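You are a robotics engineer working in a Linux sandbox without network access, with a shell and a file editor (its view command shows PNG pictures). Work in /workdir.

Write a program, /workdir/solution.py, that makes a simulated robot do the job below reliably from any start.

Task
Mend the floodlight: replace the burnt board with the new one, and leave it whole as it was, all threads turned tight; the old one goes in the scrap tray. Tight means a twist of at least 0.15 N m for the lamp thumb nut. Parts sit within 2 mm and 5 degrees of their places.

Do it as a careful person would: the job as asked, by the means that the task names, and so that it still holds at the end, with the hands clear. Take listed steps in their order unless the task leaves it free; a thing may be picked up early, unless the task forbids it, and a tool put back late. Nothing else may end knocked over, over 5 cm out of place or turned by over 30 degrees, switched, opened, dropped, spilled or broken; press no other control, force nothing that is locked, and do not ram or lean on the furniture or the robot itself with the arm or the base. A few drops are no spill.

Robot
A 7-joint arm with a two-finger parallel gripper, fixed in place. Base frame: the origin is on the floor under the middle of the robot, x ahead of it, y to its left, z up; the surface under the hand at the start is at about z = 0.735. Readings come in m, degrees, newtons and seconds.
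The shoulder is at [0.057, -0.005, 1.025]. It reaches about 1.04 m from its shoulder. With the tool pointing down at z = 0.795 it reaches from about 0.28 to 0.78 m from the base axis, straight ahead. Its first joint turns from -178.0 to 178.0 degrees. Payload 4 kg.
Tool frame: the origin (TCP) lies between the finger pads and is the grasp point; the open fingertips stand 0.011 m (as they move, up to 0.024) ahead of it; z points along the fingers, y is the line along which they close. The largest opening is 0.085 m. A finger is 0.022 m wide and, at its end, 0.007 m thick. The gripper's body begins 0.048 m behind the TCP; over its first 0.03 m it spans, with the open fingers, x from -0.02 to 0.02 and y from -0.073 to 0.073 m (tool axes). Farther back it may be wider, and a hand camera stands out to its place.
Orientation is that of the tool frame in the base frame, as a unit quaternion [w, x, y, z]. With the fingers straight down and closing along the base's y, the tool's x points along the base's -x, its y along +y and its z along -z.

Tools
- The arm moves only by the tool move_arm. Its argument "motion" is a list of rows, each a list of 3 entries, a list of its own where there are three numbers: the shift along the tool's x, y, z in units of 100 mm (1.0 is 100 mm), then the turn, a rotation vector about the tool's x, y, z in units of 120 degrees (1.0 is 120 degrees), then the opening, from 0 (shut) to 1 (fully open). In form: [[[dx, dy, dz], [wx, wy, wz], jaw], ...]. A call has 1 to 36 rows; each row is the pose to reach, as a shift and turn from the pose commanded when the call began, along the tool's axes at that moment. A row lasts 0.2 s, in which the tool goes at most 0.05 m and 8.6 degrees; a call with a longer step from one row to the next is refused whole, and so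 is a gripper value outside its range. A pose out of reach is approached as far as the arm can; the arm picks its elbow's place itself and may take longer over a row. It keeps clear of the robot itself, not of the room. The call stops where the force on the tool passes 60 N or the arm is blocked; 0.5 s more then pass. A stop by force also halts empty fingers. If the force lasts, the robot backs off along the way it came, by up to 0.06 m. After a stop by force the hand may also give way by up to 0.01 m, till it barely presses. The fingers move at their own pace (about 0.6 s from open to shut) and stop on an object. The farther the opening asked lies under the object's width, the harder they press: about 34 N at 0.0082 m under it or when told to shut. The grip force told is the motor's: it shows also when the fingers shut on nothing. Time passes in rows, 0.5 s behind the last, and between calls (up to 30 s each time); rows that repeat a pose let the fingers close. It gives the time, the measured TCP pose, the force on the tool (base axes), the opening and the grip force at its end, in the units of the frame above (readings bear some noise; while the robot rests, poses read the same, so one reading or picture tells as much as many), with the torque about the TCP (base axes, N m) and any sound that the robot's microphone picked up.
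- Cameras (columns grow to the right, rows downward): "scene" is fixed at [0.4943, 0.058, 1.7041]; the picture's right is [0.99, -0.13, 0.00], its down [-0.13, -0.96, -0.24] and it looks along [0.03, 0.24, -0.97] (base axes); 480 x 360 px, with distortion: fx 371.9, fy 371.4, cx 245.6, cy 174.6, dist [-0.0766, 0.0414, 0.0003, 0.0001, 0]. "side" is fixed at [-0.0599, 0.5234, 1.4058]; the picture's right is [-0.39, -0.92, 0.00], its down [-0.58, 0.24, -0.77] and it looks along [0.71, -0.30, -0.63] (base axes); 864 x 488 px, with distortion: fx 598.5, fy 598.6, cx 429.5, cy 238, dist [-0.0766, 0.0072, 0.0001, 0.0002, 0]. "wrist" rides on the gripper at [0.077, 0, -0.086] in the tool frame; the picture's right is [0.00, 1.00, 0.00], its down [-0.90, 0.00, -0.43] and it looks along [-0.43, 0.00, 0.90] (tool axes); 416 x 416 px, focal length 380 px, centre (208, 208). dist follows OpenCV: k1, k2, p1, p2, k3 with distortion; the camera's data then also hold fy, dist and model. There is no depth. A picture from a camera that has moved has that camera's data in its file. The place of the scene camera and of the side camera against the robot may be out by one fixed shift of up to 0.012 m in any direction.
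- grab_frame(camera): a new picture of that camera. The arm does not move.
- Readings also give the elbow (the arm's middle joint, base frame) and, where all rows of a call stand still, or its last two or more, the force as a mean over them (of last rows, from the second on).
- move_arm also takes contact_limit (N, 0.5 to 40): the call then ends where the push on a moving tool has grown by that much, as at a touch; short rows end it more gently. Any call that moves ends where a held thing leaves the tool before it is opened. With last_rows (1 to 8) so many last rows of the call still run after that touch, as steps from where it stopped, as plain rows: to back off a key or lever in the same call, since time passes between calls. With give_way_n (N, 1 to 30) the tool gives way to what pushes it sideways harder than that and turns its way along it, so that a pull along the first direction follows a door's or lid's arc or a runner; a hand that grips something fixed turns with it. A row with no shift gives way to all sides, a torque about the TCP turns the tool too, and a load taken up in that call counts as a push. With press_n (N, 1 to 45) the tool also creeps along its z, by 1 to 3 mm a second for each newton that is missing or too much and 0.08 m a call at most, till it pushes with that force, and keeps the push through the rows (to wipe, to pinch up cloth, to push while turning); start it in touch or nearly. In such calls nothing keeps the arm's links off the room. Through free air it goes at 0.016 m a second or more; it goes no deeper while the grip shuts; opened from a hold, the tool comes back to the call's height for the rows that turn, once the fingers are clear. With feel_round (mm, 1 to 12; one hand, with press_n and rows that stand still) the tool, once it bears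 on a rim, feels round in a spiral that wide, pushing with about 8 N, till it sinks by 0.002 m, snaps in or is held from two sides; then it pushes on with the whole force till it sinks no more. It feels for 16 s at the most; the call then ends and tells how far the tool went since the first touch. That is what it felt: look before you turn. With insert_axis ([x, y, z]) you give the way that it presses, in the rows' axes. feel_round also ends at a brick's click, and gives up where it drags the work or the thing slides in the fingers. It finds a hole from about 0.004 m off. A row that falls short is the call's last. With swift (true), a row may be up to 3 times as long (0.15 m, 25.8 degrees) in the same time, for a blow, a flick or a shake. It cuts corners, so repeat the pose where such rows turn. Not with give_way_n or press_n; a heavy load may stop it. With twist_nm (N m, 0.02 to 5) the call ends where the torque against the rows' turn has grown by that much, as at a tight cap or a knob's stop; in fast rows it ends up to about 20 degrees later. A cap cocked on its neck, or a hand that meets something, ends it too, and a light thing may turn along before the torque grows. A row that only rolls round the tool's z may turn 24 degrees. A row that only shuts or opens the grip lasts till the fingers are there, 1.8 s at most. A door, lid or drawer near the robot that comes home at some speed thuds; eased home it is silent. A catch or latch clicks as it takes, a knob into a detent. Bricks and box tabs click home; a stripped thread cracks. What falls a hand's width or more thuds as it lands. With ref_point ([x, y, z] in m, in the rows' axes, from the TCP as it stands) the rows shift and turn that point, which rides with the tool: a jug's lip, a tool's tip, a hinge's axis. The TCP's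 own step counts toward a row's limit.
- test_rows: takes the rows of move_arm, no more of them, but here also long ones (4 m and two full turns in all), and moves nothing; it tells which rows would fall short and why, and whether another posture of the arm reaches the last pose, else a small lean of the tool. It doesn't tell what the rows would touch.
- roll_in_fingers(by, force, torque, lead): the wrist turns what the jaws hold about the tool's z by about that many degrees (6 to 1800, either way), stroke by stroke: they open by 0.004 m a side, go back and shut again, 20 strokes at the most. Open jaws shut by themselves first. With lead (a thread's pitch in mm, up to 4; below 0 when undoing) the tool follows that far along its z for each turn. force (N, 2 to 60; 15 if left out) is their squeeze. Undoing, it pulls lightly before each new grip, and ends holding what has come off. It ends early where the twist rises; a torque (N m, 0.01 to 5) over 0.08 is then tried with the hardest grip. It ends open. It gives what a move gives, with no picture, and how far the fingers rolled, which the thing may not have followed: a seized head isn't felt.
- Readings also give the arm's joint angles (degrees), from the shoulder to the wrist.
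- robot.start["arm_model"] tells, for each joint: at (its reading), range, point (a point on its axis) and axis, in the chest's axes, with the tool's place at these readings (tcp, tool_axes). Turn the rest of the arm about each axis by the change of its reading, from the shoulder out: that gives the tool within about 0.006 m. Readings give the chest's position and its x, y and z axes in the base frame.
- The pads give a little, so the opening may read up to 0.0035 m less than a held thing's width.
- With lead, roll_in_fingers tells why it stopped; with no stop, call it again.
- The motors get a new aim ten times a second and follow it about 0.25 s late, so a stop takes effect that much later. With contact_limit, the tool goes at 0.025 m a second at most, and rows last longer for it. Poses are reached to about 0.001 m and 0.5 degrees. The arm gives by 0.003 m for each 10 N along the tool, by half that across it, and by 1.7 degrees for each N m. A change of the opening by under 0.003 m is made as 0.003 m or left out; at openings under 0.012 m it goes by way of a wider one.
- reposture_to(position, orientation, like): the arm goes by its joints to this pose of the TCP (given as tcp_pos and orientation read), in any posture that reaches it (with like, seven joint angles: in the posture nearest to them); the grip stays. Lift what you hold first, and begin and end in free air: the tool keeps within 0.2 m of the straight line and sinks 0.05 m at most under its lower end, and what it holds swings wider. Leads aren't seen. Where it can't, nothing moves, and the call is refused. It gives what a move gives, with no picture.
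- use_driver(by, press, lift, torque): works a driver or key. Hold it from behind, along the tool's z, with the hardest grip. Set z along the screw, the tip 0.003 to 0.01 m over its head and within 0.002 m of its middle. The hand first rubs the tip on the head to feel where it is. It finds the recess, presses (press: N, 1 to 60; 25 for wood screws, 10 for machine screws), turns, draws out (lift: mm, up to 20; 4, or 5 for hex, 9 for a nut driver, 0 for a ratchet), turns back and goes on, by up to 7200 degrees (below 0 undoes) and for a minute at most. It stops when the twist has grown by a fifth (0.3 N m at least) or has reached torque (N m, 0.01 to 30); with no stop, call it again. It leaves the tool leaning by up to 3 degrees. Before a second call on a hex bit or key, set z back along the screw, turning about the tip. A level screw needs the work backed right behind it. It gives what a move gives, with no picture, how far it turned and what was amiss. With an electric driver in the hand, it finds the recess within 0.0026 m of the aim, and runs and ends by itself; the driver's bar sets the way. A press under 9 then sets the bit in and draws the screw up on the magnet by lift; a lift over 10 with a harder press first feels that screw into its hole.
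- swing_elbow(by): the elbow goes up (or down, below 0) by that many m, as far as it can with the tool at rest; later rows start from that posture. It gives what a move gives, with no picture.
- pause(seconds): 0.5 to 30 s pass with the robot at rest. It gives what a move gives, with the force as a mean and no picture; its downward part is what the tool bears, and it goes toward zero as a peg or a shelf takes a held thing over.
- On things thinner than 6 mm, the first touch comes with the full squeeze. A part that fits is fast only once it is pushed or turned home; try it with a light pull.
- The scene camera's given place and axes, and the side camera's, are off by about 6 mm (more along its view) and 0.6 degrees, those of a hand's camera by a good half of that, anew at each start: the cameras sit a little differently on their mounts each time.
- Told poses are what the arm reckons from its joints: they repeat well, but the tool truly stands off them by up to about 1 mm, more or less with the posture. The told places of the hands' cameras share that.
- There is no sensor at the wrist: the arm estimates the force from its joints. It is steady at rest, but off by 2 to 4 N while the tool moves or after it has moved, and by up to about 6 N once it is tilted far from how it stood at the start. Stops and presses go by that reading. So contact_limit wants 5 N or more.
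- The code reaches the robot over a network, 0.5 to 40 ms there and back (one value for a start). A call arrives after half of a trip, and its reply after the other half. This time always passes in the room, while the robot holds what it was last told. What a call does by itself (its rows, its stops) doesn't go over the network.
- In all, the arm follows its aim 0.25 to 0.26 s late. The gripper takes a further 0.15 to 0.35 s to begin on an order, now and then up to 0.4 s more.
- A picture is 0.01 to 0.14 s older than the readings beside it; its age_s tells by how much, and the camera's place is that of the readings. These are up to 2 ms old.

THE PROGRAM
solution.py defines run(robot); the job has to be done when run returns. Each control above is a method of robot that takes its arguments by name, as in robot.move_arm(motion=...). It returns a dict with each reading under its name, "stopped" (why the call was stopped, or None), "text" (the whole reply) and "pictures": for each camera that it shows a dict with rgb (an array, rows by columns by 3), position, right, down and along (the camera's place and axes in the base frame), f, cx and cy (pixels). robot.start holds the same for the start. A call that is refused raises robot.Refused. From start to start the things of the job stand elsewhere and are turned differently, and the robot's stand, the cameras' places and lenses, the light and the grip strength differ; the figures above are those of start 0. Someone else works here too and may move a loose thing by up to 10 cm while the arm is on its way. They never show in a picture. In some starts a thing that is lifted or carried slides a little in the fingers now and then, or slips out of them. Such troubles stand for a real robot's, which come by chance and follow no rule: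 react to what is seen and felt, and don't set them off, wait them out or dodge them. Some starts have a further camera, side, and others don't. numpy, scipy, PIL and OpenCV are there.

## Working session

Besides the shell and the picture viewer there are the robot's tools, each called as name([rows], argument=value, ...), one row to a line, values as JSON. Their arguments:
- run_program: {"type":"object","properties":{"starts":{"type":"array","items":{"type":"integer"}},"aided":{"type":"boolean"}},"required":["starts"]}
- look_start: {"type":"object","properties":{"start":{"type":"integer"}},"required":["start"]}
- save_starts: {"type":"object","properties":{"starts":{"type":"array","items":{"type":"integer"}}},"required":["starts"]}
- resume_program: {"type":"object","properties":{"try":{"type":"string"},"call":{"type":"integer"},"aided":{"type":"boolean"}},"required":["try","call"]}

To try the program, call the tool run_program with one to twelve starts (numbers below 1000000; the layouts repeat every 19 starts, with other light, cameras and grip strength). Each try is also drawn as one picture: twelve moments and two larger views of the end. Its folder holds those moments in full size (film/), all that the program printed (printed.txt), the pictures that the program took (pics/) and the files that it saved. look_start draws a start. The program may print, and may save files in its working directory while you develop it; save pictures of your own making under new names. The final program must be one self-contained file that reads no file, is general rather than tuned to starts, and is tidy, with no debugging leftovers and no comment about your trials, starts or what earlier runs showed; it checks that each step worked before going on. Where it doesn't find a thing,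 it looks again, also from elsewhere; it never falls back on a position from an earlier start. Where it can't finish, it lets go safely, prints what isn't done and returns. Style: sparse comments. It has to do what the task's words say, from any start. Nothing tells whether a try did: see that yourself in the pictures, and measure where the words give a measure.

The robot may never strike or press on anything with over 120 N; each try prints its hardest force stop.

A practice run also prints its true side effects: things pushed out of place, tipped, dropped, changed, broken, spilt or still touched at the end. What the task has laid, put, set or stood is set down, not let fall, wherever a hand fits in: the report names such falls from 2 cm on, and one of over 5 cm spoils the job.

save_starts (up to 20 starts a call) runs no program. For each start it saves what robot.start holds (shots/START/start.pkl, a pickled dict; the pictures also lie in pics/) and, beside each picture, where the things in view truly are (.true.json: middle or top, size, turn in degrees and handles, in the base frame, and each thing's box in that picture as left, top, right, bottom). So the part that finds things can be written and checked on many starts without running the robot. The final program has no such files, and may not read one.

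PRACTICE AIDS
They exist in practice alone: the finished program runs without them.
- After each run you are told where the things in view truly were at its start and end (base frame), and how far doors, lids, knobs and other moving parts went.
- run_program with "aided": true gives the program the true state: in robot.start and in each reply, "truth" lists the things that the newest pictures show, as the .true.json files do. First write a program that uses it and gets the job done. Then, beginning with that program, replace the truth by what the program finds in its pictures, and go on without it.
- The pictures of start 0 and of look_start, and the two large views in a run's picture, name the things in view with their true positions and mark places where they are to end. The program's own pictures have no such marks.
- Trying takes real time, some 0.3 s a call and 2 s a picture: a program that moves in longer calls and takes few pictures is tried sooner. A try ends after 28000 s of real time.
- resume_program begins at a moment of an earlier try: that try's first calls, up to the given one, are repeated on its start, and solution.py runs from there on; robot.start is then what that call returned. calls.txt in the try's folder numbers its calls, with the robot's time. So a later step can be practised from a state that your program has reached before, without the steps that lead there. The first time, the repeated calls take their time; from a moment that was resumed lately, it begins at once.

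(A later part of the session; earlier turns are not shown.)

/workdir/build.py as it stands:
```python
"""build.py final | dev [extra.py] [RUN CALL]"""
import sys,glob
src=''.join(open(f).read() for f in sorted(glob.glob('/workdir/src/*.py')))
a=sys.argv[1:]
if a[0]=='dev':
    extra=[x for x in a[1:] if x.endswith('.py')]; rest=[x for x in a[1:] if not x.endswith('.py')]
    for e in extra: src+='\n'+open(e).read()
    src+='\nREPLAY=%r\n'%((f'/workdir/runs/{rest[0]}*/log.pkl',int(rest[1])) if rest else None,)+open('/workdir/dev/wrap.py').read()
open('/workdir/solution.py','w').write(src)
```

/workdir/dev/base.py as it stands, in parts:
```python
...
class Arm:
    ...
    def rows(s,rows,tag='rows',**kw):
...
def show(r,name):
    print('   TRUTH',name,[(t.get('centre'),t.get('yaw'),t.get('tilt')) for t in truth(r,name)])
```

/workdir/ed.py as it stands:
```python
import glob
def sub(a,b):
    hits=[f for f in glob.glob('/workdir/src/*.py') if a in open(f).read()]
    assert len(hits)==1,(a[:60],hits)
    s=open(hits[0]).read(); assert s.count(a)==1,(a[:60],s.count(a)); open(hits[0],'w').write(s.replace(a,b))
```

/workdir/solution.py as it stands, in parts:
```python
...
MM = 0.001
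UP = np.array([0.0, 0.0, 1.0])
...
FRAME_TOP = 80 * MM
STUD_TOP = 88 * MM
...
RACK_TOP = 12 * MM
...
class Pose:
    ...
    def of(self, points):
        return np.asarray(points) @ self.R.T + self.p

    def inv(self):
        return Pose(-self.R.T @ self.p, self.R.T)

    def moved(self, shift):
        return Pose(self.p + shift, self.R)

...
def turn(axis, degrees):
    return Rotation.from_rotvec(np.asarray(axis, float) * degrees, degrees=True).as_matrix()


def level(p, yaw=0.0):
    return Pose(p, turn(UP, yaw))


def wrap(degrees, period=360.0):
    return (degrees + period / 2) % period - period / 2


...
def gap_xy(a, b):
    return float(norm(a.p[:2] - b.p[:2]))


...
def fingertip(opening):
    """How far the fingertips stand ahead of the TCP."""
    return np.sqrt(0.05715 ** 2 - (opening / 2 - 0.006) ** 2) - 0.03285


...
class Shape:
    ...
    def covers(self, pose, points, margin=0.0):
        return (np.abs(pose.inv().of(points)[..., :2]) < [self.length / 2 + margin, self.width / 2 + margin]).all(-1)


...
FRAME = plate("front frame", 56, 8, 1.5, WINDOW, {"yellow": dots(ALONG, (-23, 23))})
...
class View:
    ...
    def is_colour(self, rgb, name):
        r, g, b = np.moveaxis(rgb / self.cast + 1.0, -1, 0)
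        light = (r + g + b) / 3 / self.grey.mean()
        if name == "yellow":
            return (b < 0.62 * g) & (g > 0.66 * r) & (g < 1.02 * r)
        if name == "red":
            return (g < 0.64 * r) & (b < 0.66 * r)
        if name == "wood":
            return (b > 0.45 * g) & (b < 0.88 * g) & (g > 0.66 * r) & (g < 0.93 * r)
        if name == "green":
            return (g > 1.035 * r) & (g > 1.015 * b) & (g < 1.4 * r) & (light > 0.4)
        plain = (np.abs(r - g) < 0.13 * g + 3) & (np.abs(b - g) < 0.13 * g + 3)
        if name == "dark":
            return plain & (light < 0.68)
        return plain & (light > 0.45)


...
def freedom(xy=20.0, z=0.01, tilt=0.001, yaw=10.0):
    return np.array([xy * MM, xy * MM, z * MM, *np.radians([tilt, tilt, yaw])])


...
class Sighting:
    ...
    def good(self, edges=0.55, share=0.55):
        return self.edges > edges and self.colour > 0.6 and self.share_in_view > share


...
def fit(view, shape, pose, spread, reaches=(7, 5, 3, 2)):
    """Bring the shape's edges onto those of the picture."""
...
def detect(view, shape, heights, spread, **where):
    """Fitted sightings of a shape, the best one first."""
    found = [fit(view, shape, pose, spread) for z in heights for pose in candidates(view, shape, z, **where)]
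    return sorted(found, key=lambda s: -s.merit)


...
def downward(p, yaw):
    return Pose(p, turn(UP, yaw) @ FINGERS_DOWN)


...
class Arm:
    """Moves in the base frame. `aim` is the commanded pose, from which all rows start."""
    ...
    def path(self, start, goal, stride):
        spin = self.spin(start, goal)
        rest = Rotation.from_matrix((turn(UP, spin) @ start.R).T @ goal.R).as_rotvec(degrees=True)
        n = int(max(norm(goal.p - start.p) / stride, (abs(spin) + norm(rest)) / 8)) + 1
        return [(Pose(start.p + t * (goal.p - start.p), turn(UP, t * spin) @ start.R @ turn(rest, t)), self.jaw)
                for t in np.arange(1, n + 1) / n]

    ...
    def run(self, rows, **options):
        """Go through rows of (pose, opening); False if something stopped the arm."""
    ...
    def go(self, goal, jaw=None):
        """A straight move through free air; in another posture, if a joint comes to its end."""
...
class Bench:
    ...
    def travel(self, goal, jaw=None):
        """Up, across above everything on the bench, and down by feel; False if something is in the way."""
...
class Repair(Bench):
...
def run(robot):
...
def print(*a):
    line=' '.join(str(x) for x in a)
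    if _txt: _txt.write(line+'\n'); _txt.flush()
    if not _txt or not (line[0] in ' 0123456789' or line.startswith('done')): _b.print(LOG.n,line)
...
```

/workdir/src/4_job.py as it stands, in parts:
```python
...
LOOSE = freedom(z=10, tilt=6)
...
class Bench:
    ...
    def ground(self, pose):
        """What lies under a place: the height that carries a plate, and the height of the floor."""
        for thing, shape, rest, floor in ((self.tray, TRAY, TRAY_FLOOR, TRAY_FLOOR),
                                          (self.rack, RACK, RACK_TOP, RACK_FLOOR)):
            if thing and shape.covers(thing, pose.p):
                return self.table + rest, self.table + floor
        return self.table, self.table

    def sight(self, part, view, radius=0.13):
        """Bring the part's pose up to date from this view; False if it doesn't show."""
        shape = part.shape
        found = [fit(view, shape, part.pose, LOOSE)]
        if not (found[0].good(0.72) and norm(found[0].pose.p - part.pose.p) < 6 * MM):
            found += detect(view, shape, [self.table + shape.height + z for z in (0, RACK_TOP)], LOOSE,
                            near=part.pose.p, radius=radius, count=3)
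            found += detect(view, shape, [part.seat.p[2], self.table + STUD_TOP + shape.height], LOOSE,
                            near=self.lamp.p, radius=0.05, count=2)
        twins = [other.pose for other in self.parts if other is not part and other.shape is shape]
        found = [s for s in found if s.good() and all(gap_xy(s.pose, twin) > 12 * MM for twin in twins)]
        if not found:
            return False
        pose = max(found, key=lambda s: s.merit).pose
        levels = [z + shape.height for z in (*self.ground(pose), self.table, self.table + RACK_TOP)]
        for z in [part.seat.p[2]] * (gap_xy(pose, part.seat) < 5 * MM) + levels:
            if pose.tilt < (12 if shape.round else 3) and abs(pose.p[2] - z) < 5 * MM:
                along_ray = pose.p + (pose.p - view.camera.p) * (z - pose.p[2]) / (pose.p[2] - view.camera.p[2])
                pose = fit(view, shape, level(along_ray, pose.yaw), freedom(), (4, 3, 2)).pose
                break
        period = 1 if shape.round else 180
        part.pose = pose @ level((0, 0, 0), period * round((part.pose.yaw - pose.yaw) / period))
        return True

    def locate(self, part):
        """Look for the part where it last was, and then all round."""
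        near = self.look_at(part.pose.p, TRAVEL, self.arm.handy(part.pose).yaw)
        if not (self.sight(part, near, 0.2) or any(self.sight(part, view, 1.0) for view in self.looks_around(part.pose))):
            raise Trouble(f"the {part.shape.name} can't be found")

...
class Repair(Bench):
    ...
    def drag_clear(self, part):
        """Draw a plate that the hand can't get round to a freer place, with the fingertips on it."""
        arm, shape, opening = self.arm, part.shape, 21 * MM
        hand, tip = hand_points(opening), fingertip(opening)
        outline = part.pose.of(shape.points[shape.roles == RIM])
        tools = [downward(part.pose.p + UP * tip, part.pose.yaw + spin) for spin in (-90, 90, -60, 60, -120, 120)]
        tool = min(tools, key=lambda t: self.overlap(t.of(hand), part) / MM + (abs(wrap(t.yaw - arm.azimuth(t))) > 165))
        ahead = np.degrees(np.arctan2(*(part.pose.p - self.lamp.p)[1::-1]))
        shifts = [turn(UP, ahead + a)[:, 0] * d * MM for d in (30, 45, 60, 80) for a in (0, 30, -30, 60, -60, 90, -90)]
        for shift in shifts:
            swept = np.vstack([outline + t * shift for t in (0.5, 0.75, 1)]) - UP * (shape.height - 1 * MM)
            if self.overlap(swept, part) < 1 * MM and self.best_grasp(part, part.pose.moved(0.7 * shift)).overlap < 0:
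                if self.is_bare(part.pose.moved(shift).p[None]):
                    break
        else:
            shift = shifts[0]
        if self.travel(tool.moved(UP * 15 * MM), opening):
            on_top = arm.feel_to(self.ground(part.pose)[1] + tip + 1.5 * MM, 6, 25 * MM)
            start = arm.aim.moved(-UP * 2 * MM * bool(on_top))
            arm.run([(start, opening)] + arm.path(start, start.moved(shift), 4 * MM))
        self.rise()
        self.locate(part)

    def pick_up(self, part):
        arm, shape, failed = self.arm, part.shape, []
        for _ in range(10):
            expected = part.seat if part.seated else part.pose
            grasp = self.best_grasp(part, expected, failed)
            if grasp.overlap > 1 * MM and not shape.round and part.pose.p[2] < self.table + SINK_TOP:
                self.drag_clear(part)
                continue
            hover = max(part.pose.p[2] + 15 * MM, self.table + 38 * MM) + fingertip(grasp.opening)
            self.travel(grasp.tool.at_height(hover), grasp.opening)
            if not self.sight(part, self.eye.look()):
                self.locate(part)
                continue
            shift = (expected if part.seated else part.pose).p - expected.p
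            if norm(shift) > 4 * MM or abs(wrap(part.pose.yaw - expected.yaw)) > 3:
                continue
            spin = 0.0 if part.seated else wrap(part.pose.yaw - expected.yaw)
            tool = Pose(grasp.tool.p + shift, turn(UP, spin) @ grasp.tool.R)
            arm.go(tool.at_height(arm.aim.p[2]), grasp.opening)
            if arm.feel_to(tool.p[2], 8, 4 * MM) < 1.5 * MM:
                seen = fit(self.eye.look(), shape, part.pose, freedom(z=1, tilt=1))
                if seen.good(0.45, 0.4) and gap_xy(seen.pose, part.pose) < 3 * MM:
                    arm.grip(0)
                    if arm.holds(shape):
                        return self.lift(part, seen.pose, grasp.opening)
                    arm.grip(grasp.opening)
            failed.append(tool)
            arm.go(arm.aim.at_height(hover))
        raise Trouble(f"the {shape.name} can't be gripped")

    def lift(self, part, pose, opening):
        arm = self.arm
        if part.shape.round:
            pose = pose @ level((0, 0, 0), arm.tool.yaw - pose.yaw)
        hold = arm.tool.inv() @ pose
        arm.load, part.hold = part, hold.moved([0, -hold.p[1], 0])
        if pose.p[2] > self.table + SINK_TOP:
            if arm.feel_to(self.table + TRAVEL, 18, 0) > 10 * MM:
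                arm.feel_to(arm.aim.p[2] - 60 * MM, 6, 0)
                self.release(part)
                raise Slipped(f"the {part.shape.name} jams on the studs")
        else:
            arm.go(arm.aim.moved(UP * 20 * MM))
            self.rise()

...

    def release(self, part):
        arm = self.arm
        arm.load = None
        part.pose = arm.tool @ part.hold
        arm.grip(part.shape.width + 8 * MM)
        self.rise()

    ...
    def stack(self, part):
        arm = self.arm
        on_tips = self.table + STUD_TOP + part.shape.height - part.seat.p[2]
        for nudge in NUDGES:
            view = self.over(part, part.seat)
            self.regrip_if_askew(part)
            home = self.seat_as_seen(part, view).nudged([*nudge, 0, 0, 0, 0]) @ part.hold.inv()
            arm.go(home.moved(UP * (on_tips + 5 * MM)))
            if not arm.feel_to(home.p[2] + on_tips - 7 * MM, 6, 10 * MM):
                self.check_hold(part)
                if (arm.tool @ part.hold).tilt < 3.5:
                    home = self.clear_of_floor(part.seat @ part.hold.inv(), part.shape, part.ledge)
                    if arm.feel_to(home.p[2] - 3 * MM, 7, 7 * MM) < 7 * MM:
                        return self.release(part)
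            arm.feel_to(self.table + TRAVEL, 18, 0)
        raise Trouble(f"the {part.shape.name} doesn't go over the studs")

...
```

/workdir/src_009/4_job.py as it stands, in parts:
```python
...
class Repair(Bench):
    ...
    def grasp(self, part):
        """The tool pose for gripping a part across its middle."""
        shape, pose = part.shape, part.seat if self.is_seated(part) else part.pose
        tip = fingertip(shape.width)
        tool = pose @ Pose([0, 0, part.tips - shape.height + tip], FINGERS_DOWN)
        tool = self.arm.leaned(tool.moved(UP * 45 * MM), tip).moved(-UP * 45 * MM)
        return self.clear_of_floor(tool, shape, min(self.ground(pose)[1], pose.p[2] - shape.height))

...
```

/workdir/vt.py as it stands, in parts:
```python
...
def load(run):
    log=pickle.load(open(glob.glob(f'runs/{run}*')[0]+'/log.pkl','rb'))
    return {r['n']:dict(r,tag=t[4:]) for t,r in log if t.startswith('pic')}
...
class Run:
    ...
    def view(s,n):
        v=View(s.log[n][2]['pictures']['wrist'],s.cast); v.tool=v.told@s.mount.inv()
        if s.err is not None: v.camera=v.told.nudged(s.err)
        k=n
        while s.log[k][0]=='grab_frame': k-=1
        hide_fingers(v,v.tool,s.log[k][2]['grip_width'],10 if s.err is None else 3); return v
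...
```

View /workdir/v/m.png

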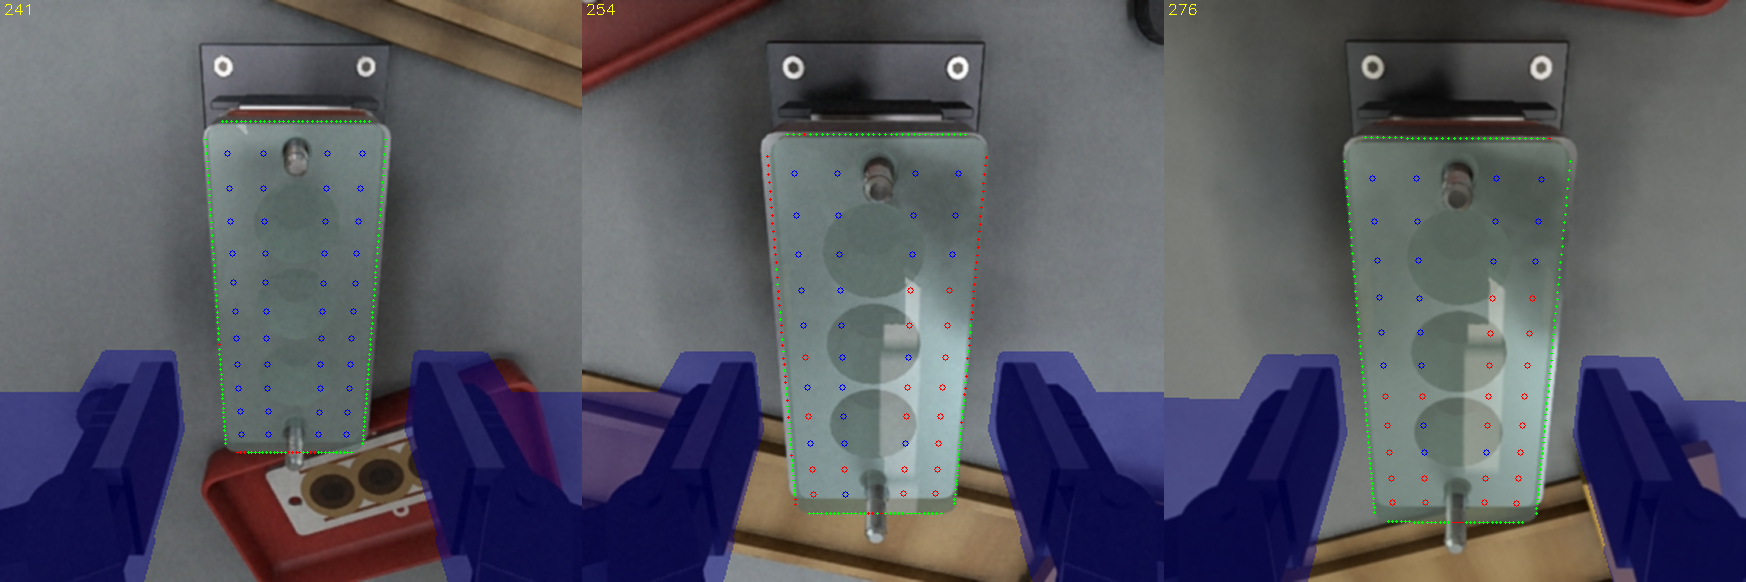

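```bash
cd /workdir; python3 - <<'E'
from ed import sub
sub("return (g > 1.035 * r) & (g > 1.015 * b) & (g < 1.4 * r) & (light > 0.4)","return (g > 1.035 * r) & (g > 0.512 * (r + b)) & (g < 1.4 * r) & (light > 0.4)")
sub("return self.edges > edges and self.colour > 0.6 and self.share_in_view > share","return self.edges > edges and self.colour > (0.4 if self.edges > 0.88 else 0.6) and self.share_in_view > share")
s=open('src/4_job.py').read()
a=s.index('    def sight(self'); b=s.index('    def locate(self')
s=s[:a]+'''    def possible(self, part, pose):
        """Neither inside the lamp nor where the part's twin is."""
        inside = FRAME.covers(self.lamp, pose.p) and pose.p[2] < min(part.seat.p[2], self.table + FRAME_TOP) - 8 * MM
        twins = [other for other in self.parts if other is not part and other.shape is part.shape]
        return not inside and all(gap_xy(pose, twin.pose) > 12 * MM for twin in twins)

    def settled(self, part, view, seen):
        """The seen pose laid level on what is under it, if the picture bears that out."""
        shape, pose = part.shape, seen.pose
        levels = [z + shape.height for z in (*self.ground(pose), self.table, self.table + RACK_TOP)]
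        for z in [part.seat.p[2]] if gap_xy(pose, part.seat) < 6 * MM else levels:
            rise = pose.p[2] - z
            if pose.tilt < 15 and abs(rise) < 6 * MM:
                along_ray = pose.p + (view.camera.p - pose.p) * rise / (pose.p[2] - view.camera.p[2])
                flat = fit(view, shape, level(along_ray, pose.yaw), freedom(), (4, 3, 2))
                if flat.edges > seen.edges - 0.12 or pose.tilt < (4 if shape.round else 2) and abs(rise) < 2.5 * MM:
                    return flat.pose
        return pose

    def sight(self, part, view, radius=0.13):
        """Bring the part's pose up to date from this view; False if it doesn't show."""
        shape = part.shape
        found = [fit(view, shape, part.pose, LOOSE)]
        if not (found[0].good(0.8) and norm(found[0].pose.p - part.pose.p) < 6 * MM):
            found += detect(view, shape, [self.table + shape.height + z for z in (0, RACK_TOP)], LOOSE,
                            near=part.pose.p, radius=radius, count=3)
            found += detect(view, shape, [part.seat.p[2], self.table + STUD_TOP + shape.height], LOOSE,
                            near=self.lamp.p, radius=0.05, count=2)
        found = [s for s in found if s.good(0.62) and self.possible(part, s.pose)]
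        if not found:
            return False
        pose = self.settled(part, view, max(found, key=lambda s: s.merit))
        period = 1 if shape.round else 180
        part.pose = pose @ level((0, 0, 0), period * round((part.pose.yaw - pose.yaw) / period))
        return True

'''+s[b:]
open('src/4_job.py','w').write(s)
sub('''            shift = (expected if part.seated else part.pose).p - expected.p
            if norm(shift) > 4 * MM or abs(wrap(part.pose.yaw - expected.yaw)) > 3:
                continue
            spin = 0.0 if part.seated else wrap(part.pose.yaw - expected.yaw)
            tool = Pose(grasp.tool.p + shift, turn(UP, spin) @ grasp.tool.R)
''','''            found = part.seat if part.seated else part.pose
            change = expected.inv() @ found
            if norm(change.p) > 4 * MM or abs(change.yaw) > 3 or change.tilt > (8 if shape.round else 2):
                continue
            tool = Pose(grasp.tool.p + found.p - expected.p, turn(UP, change.yaw) @ grasp.tool.R)
''')
sub('''    def release(self, part):
        arm = self.arm
        arm.load = None
        part.pose = arm.tool @ part.hold
''','''    def release(self, part, pose):
        arm = self.arm
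        arm.load, part.pose = None, pose
''')
sub('''                self.release(part)
                raise Slipped''','''                self.release(part, pose)
                raise Slipped''')
sub('''        self.release(part)
        part.pose = spot
''','''        self.release(part, spot)
''')
sub("                        return self.release(part)\n","                        return self.release(part, part.seat)\n")
sub('''                self.locate(part)
            if arrived(part):
                return
''','''            elif arrived(part):
                return
            self.locate(part)
            if arrived(part):
                return
''')
E
cat > stats.py <<'E'
import glob,re,collections,numpy as np,sys
D=collections.defaultdict(list)
for f in glob.glob('runs/'+sys.argv[1]+'*/log.txt'):
    L=open(f).read().split('\n')
    for i,l in enumerate(L[:-1]):
        m=re.match(r'(\d+) PIC ?(\S*)',l); k=re.match(r' +fit (\D+?) \[.* e(\S+) c(\S+) v(\S+)',L[i+1])
        if m and k and float(k[4])>.5 and float(k[2])>.5: D[k[1],m[2].split('>')[-1]].append([float(k[2]),float(k[3])])
for k in sorted(D):
    a=np.array(D[k]); print(k,len(a),np.percentile(a[:,0],[0,2,10,50]).round(2),np.percentile(a[:,1],[0,5]).round(2))
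E
python3 stats.py 01; python3 build.py dev;  python3 -m py_compile solution.py
```

```text
('burnt board', '') 23 [0.92 0.93 0.95 0.97] [1. 1.]
('burnt board', 'check_hold') 22 [0.71 0.71 0.73 0.76] [1. 1.]
('burnt board', 'pick_up') 46 [0.71 0.72 0.74 0.8 ] [1. 1.]
('cover pane', '') 41 [0.79 0.84 0.92 0.98] [0.8 0.8]
('cover pane', 'check_hold') 60 [0.92 0.93 0.95 0.98] [0.73 0.75]
('cover pane', 'look_at') 8 [0.92 0.92 0.92 0.93] [1. 1.]
('cover pane', 'pick_up') 117 [0.55 0.85 0.9  0.97] [0.45 0.47]
('front frame', '') 37 [0.89 0.91 0.93 0.97] [1. 1.]
('front frame', 'check_hold') 51 [0.86 0.87 0.89 0.93] [1. 1.]
('front frame', 'pick_up') 76 [0.85 0.88 0.92 0.94] [1. 1.]
('new board', '') 22 [0.88 0.89 0.91 0.96] [1. 1.]
('new board', 'check_hold') 44 [0.85 0.85 0.88 0.91] [1. 1.]
('new board', 'look_at') 29 [0.58 0.59 0.61 0.99] [0. 0.]
('new board', 'pick_up') 46 [0.9  0.9  0.91 0.95] [1. 1.]
('reflector block', '') 42 [0.83 0.84 0.86 0.91] [1. 1.]
('reflector block', 'check_hold') 61 [0.79 0.82 0.84 0.88] [0.9 1. ]
('reflector block', 'pick_up') 89 [0.73 0.8  0.83 0.88] [1. 1.]
('spacer plate', '') 45 [0.57 0.63 0.82 0.96] [0. 1.]
('spacer plate', 'check_hold') 66 [0.58 0.78 0.81 0.87] [1. 1.]
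('spacer plate', 'pick_up') 92 [0.72 0.76 0.81 0.89] [1. 1.]
('thumb nut', '') 71 [0.92 0.93 0.96 1.  ] [1. 1.]
('thumb nut', 'check_hold') 72 [0.95 0.96 1.   1.  ] [1. 1.]
('thumb nut', 'nut_rise') 266 [0.51 0.61 0.82 0.91] [1. 1.]
('thumb nut', 'pick_up') 56 [0.86 0.87 0.9  0.96] [1. 1.]
```

```bash
cd /workdir; python3 - <<'E'
from ed import sub
sub("if not (found[0].good(0.8) and","if not (found[0].good(0.7) and")
sub("            if not seen.good(0.75):\n                tries","            if not seen.good(0.7):\n                tries")
E
cat > dev/inject.py <<'E'
# ======== fault injection (development only)
import os as _os, re as _re, json as _json
_start=int(_re.search(r'start(\d+)',_os.getcwd())[1])
# step number -> [kind, mm]; steps: 1,2 nuts off; 3 frame 4 pane 5 reflector 6 spacer 7 burnt; 8 board 9 spacer 10 reflector 11 pane 12 frame; 13,14 nuts on
_PLAN={int(k):v for k,v in _json.load(open('/workdir/dev/plan.json')).get(str(_start),{}).items()}
_S={'step':0,'origin':None}
_arm_run=Arm.run
def _inj_run(self,rows,**o):
    f=_PLAN.get(_S['step'])
    if self.load and f and f[0] in ('up','far','left'):
        if _S['origin'] is None: _S['origin']=self.load.seat if _S['step']<8 else self.load.pose
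        org=_S['origin']
        def val(p):
            q=p@self.load.hold
            if f[0]=='left': return -gap_xy(q,self.load.seat)
            return q.p[2]-org.p[2] if f[0]=='up' else gap_xy(q,org)
        lim=f[1]*MM*(-1 if f[0]=='left' else 1)
        prev=self.aim
        for i,(p,j) in enumerate(rows):
            if val(p)>lim:
                t=np.clip((lim-val(prev))/(val(p)-val(prev)+1e-9),0,1)
                mid=Pose(prev.p+t*(p.p-prev.p),p.R); del _PLAN[_S['step']]
                print('INJECT',_S['step'],f)
                _arm_run(self,rows[:i]+[(mid,j)]*2)
                return _arm_run(self,[(mid,self.load.shape.width+5*MM)])
            prev=p
    return _arm_run(self,rows,**o)
Arm.run=_inj_run
_steps=Repair.steps
def _push(self,part,y,dx=0):
    arm=self.arm; loc=self.lamp.inv().of(part.pose.p); half=part.shape.width/2
    print('INJECT push',part.shape.name,loc.round(3))
    def at(yy): return downward(self.lamp.of([loc[0]+dx*MM,yy,-FRAME_TOP+3*MM+fingertip(0)]),self.lamp.yaw-90)
    self.travel(at(loc[1]+half+20*MM),0); arm.run(arm.path(arm.aim,at(y*MM+half+11*MM),4*MM)); arm.go(arm.aim.moved(self.lamp.R[:,1]*5*MM)); self.rise()
def _inj_steps(self):
    for i,(n,s) in enumerate(_steps(self)):
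        _S['step'],_S['origin']=i,None
        f=_PLAN.get(i)
        if f and f[0]=='push': _push(self,{10:self.covers[1],13:self.nuts[0],14:self.nuts[1]}[i],*f[1:])
        if f and f[0]=='stop': return
        yield n,s
Repair.steps=_inj_steps
E
cat > dev/plan.json <<'E'
{"50":{"1":["up",18],"2":["up",26],"4":["far",20],"6":["far",60],"10":["push",70],"13":["up",25]},
 "51":{"1":["up",22],"4":["far",50],"6":["far",100],"10":["push",80,20],"13":["push",52]},
 "52":{"2":["up",32],"3":["up",30],"4":["far",80],"6":["far",10],"11":["left",5]},
 "53":{"4":["far",6],"6":["far",35],"7":["far",40],"10":["push",66],"14":["up",30]},
 "54":{"3":["far",5],"4":["far",120],"6":["far",140],"9":["left",40],"14":["push",50]},
 "55":{"4":["far",35],"5":["far",15],"6":["far",80],"12":["left",20]}}
E
python3 build.py dev dev/inject.py;  python3 -m py_compile solution.py
```

```text
(no output)
```

run_program(starts=[50,51,52,53,54,55])

```text
start 50: the program ran to its end; ended at 1059 s after 483 calls; force stops 0; side effects: none; picture: runs/013_start50/film.png
truly, at the start (base frame, m): new board middle [0.395, 0.629, 0.749], turned -26.0 degrees; spacer plate middle [0.47, 0.4, 0.78], turned -45.0 degrees; reflector block middle [0.47, 0.4, 0.792], turned -45.0 degrees; cover pane middle [0.47, 0.4, 0.804], turned -45.0 degrees; front frame middle [0.47, 0.4, 0.811], turned -45.0 degrees; lamp thumb nut middle [0.435, 0.435, 0.822], turned -45.0 degrees; lamp thumb nut middle [0.506, 0.364, 0.822], turned -45.0 degrees; burnt board middle [0.47, 0.4, 0.775], turned -45.0 degrees; scrap tray top [0.573, 0.301, 0.739], turned -52.0 degrees; ribbed parts rest middle [0.35, 0.534, 0.741], turned -26.0 degrees; o-ring tin middle [0.202, 0.612, 0.744], turned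 -37.0 degrees; scrap tray middle [0.573, 0.301, 0.747], turned -52.0 degrees; spare cell case middle [0.279, 0.689, 0.744], turned -49.0 degrees; blue shipping box right side middle [0.15, 0.686, 0.736], turned to 0.0 degrees (shut 90.0, open 0.0)
truly, at the end (base frame, m): new board middle [0.471, 0.4, 0.775], turned -45.0 degrees; spacer plate middle [0.47, 0.4, 0.78], turned -45.0 degrees; reflector block middle [0.47, 0.4, 0.792], turned -45.0 degrees; cover pane middle [0.47, 0.4, 0.804], turned -45.0 degrees; front frame middle [0.47, 0.4, 0.811], turned -45.0 degrees; lamp thumb nut middle [0.435, 0.435, 0.822], turned -4.0 degrees; lamp thumb nut middle [0.506, 0.364, 0.822], turned -87.0 degrees; burnt board middle [0.573, 0.3, 0.741], turned -141.0 degrees; scrap tray top [0.574, 0.301, 0.739], turned -51.0 degrees; scrap tray middle [0.574, 0.301, 0.747], turned -51.0 degrees; ribbed parts rest middle [0.35, 0.534, 0.741], turned -26.0 degrees; leaflet middle [0.615, 0.673, 0.868], turned -40.0 degrees
truly, parts that move: blue shipping box right side turns from 90 (shut) to 0 (open) degrees: 0 at the start, 0 to 0 on the way, 0 at the end; blue shipping box right back ear turns from 90 (shut) to 0 (open) degrees: 0 at the start, 0 to 0 on the way, 0 at the end; blue shipping box right lid wing turns from 90 (shut) to 0 (open) degrees: 0 at the start, 0 to 0 on the way, 0 at the end
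43 INJECT 1 ['up', 18]
45 Looking again: the thumb nut slipped out of the fingers.
86 INJECT 2 ['up', 26]
88 Looking again: the thumb nut slipped out of the fingers.
133 INJECT 4 ['far', 20]
135 Looking again: the cover pane slipped out of the fingers.
217 INJECT 6 ['far', 60]
219 Looking again: the spacer plate slipped out of the fingers.
300 INJECT push reflector block [-0.001  0.108 -0.062]
379 INJECT 13 ['up', 25]
381 Looking again: the thumb nut slipped out of the fingers.
481 The floodlight is mended.

start 51: the program ran to its end; ended at 967 s after 441 calls; force stops 0; side effects: none; picture: runs/013_start51/film.png
truly, at the start (base frame, m): new board middle [0.502, 0.453, 0.749], turned -58.0 degrees; spacer plate middle [0.506, 0.293, 0.78], turned -45.0 degrees; reflector block middle [0.506, 0.293, 0.792], turned -45.0 degrees; cover pane middle [0.506, 0.293, 0.804], turned -45.0 degrees; front frame middle [0.506, 0.293, 0.811], turned -45.0 degrees; lamp thumb nut middle [0.47, 0.329, 0.822], turned -45.0 degrees; lamp thumb nut middle [0.541, 0.258, 0.822], turned -45.0 degrees; burnt board middle [0.506, 0.293, 0.775], turned -45.0 degrees; scrap tray top [0.539, 0.144, 0.739], turned 89.0 degrees; o-ring tin middle [0.237, 0.506, 0.744], turned -37.0 degrees; blue shipping box right front ear middle [0.123, 0.519, 0.736], turned to -0.0 degrees (shut 90.0, open 0.0); blue shipping box right side middle [0.185, 0.58, 0.736], turned to 0.0 degrees (shut 90.0, open 0.0); ribbed parts rest middle [0.413, 0.398, 0.741], turned -58.0 degrees
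truly, at the end (base frame, m): new board middle [0.505, 0.294, 0.775], turned -45.0 degrees; spacer plate middle [0.506, 0.293, 0.78], turned -45.0 degrees; reflector block middle [0.506, 0.294, 0.792], turned -45.0 degrees; cover pane middle [0.506, 0.293, 0.804], turned -45.0 degrees; front frame middle [0.506, 0.294, 0.811], turned -45.0 degrees; lamp thumb nut middle [0.541, 0.258, 0.822], turned -66.0 degrees; lamp thumb nut middle [0.47, 0.329, 0.822], turned 64.0 degrees; burnt board middle [0.538, 0.146, 0.741], turned 179.0 degrees; scrap tray top [0.539, 0.144, 0.739], turned 89.0 degrees; scrap tray middle [0.539, 0.144, 0.747], turned 89.0 degrees; ribbed parts rest middle [0.411, 0.4, 0.741], turned -59.0 degrees; leaflet middle [0.773, 0.461, 0.868], turned -40.0 degrees
truly, parts that move: blue shipping box right front ear turns from 90 (shut) to 0 (open) degrees: -0 at the start, -0 to -0 on the way, -0 at the end; blue shipping box right side turns from 90 (shut) to 0 (open) degrees: 0 at the start, 0 to 0 on the way, 0 at the end; blue shipping box right back ear turns from 90 (shut) to 0 (open) degrees: 0 at the start, 0 to 0 on the way, 0 at the end; blue shipping box right lid wing turns from 90 (shut) to 0 (open) degrees: 0 at the start, 0 to 0 on the way, 0 at the end
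41 INJECT 1 ['up', 22]
43 Looking again: the thumb nut slipped out of the fingers.
119 INJECT 4 ['far', 50]
121 Looking again: the cover pane slipped out of the fingers.
192 INJECT 6 ['far', 100]
194 Looking again: the spacer plate slipped out of the fingers.
272 INJECT push reflector block [-0.023 -0.109 -0.062]
339 INJECT push thumb nut [ 0.011  0.094 -0.066]
439 The floodlight is mended.

start 52: the program ran to its end; ended at 1019 s after 471 calls; force stops 0; side effects: none; picture: runs/013_start52/film.png
truly, at the start (base frame, m): new board middle [0.429, 0.593, 0.749], turned -40.0 degrees; spacer plate middle [0.506, 0.435, 0.78], turned -45.0 degrees; reflector block middle [0.506, 0.435, 0.792], turned -45.0 degrees; cover pane middle [0.506, 0.435, 0.804], turned -45.0 degrees; front frame middle [0.506, 0.435, 0.811], turned -45.0 degrees; lamp thumb nut middle [0.47, 0.47, 0.822], turned -45.0 degrees; lamp thumb nut middle [0.541, 0.4, 0.822], turned -45.0 degrees; burnt board middle [0.506, 0.435, 0.775], turned -45.0 degrees; scrap tray top [0.587, 0.314, 0.739], turned -42.0 degrees
truly, at the end (base frame, m): new board middle [0.507, 0.435, 0.775], turned -45.0 degrees; spacer plate middle [0.506, 0.434, 0.78], turned -45.0 degrees; reflector block middle [0.506, 0.435, 0.792], turned -45.0 degrees; cover pane middle [0.505, 0.436, 0.804], turned -45.0 degrees; front frame middle [0.506, 0.436, 0.811], turned -45.0 degrees; lamp thumb nut middle [0.47, 0.47, 0.822], turned 42.0 degrees; lamp thumb nut middle [0.541, 0.4, 0.822], turned 42.0 degrees; burnt board middle [0.586, 0.315, 0.741], turned -132.0 degrees; scrap tray top [0.587, 0.314, 0.739], turned -42.0 degrees; scrap tray middle [0.587, 0.314, 0.747], turned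 -42.0 degrees; leaflet middle [0.655, 0.653, 0.868], turned -49.0 degrees; ribbed parts rest middle [0.361, 0.515, 0.741], turned -41.0 degrees
truly, parts that move: blue shipping box right side turns from 90 (shut) to 0 (open) degrees: 0 at the start, 0 to 0 on the way, 0 at the end; blue shipping box right back ear turns from 90 (shut) to 0 (open) degrees: 0 at the start, 0 to 0 on the way, 0 at the end; blue shipping box right front ear turns from 90 (shut) to 0 (open) degrees: -0 at the start, -0 to -0 on the way, -0 at the end; blue shipping box right lid wing turns from 90 (shut) to 0 (open) degrees: 0 at the start, 0 to 0 on the way, 0 at the end; blue shipping box front wall turns from 90 (shut) to 0 (open) degrees: -0 at the start, -0 to -0 on the way, -0 at the end
88 INJECT 3 ['up', 30]
90 Looking again: the front frame slipped out of the fingers.
120 INJECT 4 ['far', 80]
122 Looking again: the cover pane slipped out of the fingers.
171 INJECT 6 ['far', 10]
173 Looking again: the spacer plate slipped out of the fingers.
277 INJECT 11 ['left', 5]
279 Looking again: the cover pane slipped out of the fingers.
339 Looking again: the cover pane sat askew in the fingers.
469 The floodlight is mended.

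start 53: the program ran to its end; ended at 1322 s after 530 calls; force stops 0; side effects: fd reflector on the floor; picture: runs/013_start53/film.png
truly, at the start (base frame, m): new board middle [0.458, 0.596, 0.749], turned -41.0 degrees; spacer plate middle [0.506, 0.435, 0.78], turned -45.0 degrees; reflector block middle [0.506, 0.435, 0.792], turned -45.0 degrees; cover pane middle [0.506, 0.435, 0.804], turned -45.0 degrees; front frame middle [0.506, 0.435, 0.811], turned -45.0 degrees; lamp thumb nut middle [0.47, 0.47, 0.822], turned -45.0 degrees; lamp thumb nut middle [0.541, 0.4, 0.822], turned -45.0 degrees; burnt board middle [0.506, 0.435, 0.775], turned -45.0 degrees; scrap tray top [0.695, 0.304, 0.739], turned -46.0 degrees
truly, at the end (base frame, m): new board middle [0.506, 0.435, 0.775], turned -45.0 degrees; spacer plate middle [0.506, 0.435, 0.78], turned -45.0 degrees; reflector block middle [0.321, 0.203, 0.009], turned -69.0 degrees; cover pane middle [0.36, 0.482, 0.75], turned -41.0 degrees; front frame middle [0.307, 0.429, 0.751], turned -47.0 degrees; lamp thumb nut middle [0.499, 0.308, 0.742], turned 39.0 degrees; lamp thumb nut middle [0.529, 0.278, 0.742], turned 51.0 degrees; burnt board middle [0.777, 0.252, 0.741], turned 45.0 degrees; scrap tray top [0.757, 0.261, 0.739], turned -45.0 degrees; scrap tray middle [0.757, 0.261, 0.747], turned -45.0 degrees; leaflet middle [0.768, 0.578, 0.868], turned -58.0 degrees
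truly, parts that move: blue shipping box right side turns from 90 (shut) to 0 (open) degrees: 0 at the start, 0 to 0 on the way, 0 at the end; blue shipping box right back ear turns from 90 (shut) to 0 (open) degrees: 0 at the start, 0 to 0 on the way, 0 at the end; blue shipping box right lid wing turns from 90 (shut) to 0 (open) degrees: 0 at the start, 0 to 0 on the way, 0 at the end; blue shipping box right front ear turns from 90 (shut) to 0 (open) degrees: -0 at the start, -0 to -0 on the way, -0 at the end
106 INJECT 4 ['far', 6]
108 Looking again: the cover pane slipped out of the fingers.
155 INJECT 6 ['far', 35]
157 Looking again: the spacer plate slipped out of the fingers.
251 INJECT 7 ['far', 40]
253 Looking again: the burnt board slipped out of the fingers.
319 INJECT push reflector block [ 0.     0.107 -0.062]
528 Not done, from this step on: put on the reflector block (the reflector block can't be gripped).

start 54: the program ran to its end; ended at 1069 s after 482 calls; force stops 0; side effects: none; picture: runs/013_start54/film.png
truly, at the start (base frame, m): new board middle [0.501, 0.526, 0.749], turned -37.0 degrees; spacer plate middle [0.612, 0.329, 0.78], turned -45.0 degrees; reflector block middle [0.612, 0.329, 0.792], turned -45.0 degrees; cover pane middle [0.612, 0.329, 0.804], turned -45.0 degrees; front frame middle [0.612, 0.329, 0.811], turned -45.0 degrees; lamp thumb nut middle [0.576, 0.364, 0.822], turned -45.0 degrees; lamp thumb nut middle [0.647, 0.293, 0.822], turned -45.0 degrees; burnt board middle [0.612, 0.329, 0.775], turned -45.0 degrees; scrap tray top [0.715, 0.214, 0.739], turned -60.0 degrees
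truly, at the end (base frame, m): new board middle [0.612, 0.328, 0.775], turned -45.0 degrees; spacer plate middle [0.612, 0.329, 0.78], turned -45.0 degrees; reflector block middle [0.612, 0.329, 0.792], turned -45.0 degrees; cover pane middle [0.612, 0.329, 0.804], turned -45.0 degrees; front frame middle [0.612, 0.329, 0.811], turned -45.0 degrees; lamp thumb nut middle [0.576, 0.364, 0.822], turned 60.0 degrees; lamp thumb nut middle [0.647, 0.293, 0.822], turned 55.0 degrees; burnt board middle [0.725, 0.219, 0.741], turned -152.0 degrees; scrap tray top [0.724, 0.218, 0.739], turned -63.0 degrees; scrap tray middle [0.724, 0.218, 0.747], turned -63.0 degrees; ribbed parts rest middle [0.438, 0.442, 0.741], turned -37.0 degrees; leaflet middle [0.78, 0.607, 0.868], turned -54.0 degrees
truly, parts that move: blue shipping box right side turns from 90 (shut) to 0 (open) degrees: 0 at the start, 0 to 0 on the way, 0 at the end; blue shipping box right back ear turns from 90 (shut) to 0 (open) degrees: 0 at the start, 0 to 0 on the way, 0 at the end; blue shipping box right lid wing turns from 90 (shut) to 0 (open) degrees: 0 at the start, 0 to 0 on the way, 0 at the end; blue shipping box right front ear turns from 90 (shut) to 0 (open) degrees: -0 at the start, -0 to -0 on the way, -0 at the end; blue shipping box inner wall turns from 90 (shut) to 0 (open) degrees: -0 at the start, -0 to -0 on the way, -0 at the end
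89 INJECT 3 ['far', 5]
91 Looking again: the front frame slipped out of the fingers.
128 INJECT 4 ['far', 120]
130 Looking again: the cover pane slipped out of the fingers.
233 INJECT 6 ['far', 140]
235 Looking again: the spacer plate slipped out of the fingers.
304 INJECT 9 ['left', 40]
306 Looking again: the spacer plate slipped out of the fingers.
428 INJECT push thumb nut [-0.073  0.122 -0.066]
480 The floodlight is mended.

start 55: the program ran to its end; ended at 980 s after 423 calls; force stops 0; side effects: none; picture: runs/013_start55/film.png
truly, at the start (base frame, m): new board middle [0.465, 0.643, 0.749], turned -35.0 degrees; spacer plate middle [0.541, 0.47, 0.78], turned -45.0 degrees; reflector block middle [0.541, 0.47, 0.792], turned -45.0 degrees; cover pane middle [0.541, 0.47, 0.804], turned -45.0 degrees; front frame middle [0.541, 0.47, 0.811], turned -45.0 degrees; lamp thumb nut middle [0.506, 0.506, 0.822], turned -45.0 degrees; lamp thumb nut middle [0.576, 0.435, 0.822], turned -45.0 degrees; burnt board middle [0.541, 0.47, 0.775], turned -45.0 degrees; scrap tray top [0.689, 0.32, 0.739], turned -98.0 degrees
truly, at the end (base frame, m): new board middle [0.542, 0.47, 0.775], turned -45.0 degrees; spacer plate middle [0.541, 0.471, 0.78], turned -45.0 degrees; reflector block middle [0.542, 0.471, 0.792], turned -45.0 degrees; cover pane middle [0.542, 0.471, 0.804], turned -45.0 degrees; front frame middle [0.541, 0.471, 0.811], turned -45.0 degrees; lamp thumb nut middle [0.506, 0.506, 0.822], turned 48.0 degrees; lamp thumb nut middle [0.576, 0.435, 0.822], turned 51.0 degrees; burnt board middle [0.688, 0.321, 0.741], turned -9.0 degrees; scrap tray top [0.689, 0.32, 0.739], turned -98.0 degrees; scrap tray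 middle [0.689, 0.32, 0.747], turned -98.0 degrees; ribbed parts rest middle [0.405, 0.557, 0.741], turned -35.0 degrees; leaflet middle [0.777, 0.68, 0.868], turned -44.0 degrees
truly, parts that move: blue shipping box right side turns from 90 (shut) to 0 (open) degrees: 0 at the start, 0 to 0 on the way, 0 at the end; blue shipping box right back ear turns from 90 (shut) to 0 (open) degrees: 0 at the start, 0 to 0 on the way, 0 at the end; blue shipping box right front ear turns from 90 (shut) to 0 (open) degrees: -0 at the start, -0 to -0 on the way, -0 at the end; blue shipping box right lid wing turns from 90 (shut) to 0 (open) degrees: 0 at the start, 0 to 0 on the way, 0 at the end
106 INJECT 4 ['far', 35]
108 Looking again: the cover pane slipped out of the fingers.
154 INJECT 5 ['far', 15]
156 Looking again: the reflector block slipped out of the fingers.
188 INJECT 6 ['far', 80]
190 Looking again: the spacer plate slipped out of the fingers.
313 INJECT 12 ['left', 20]
315 Looking again: the front frame slipped out of the fingers.
421 The floodlight is mended.
```

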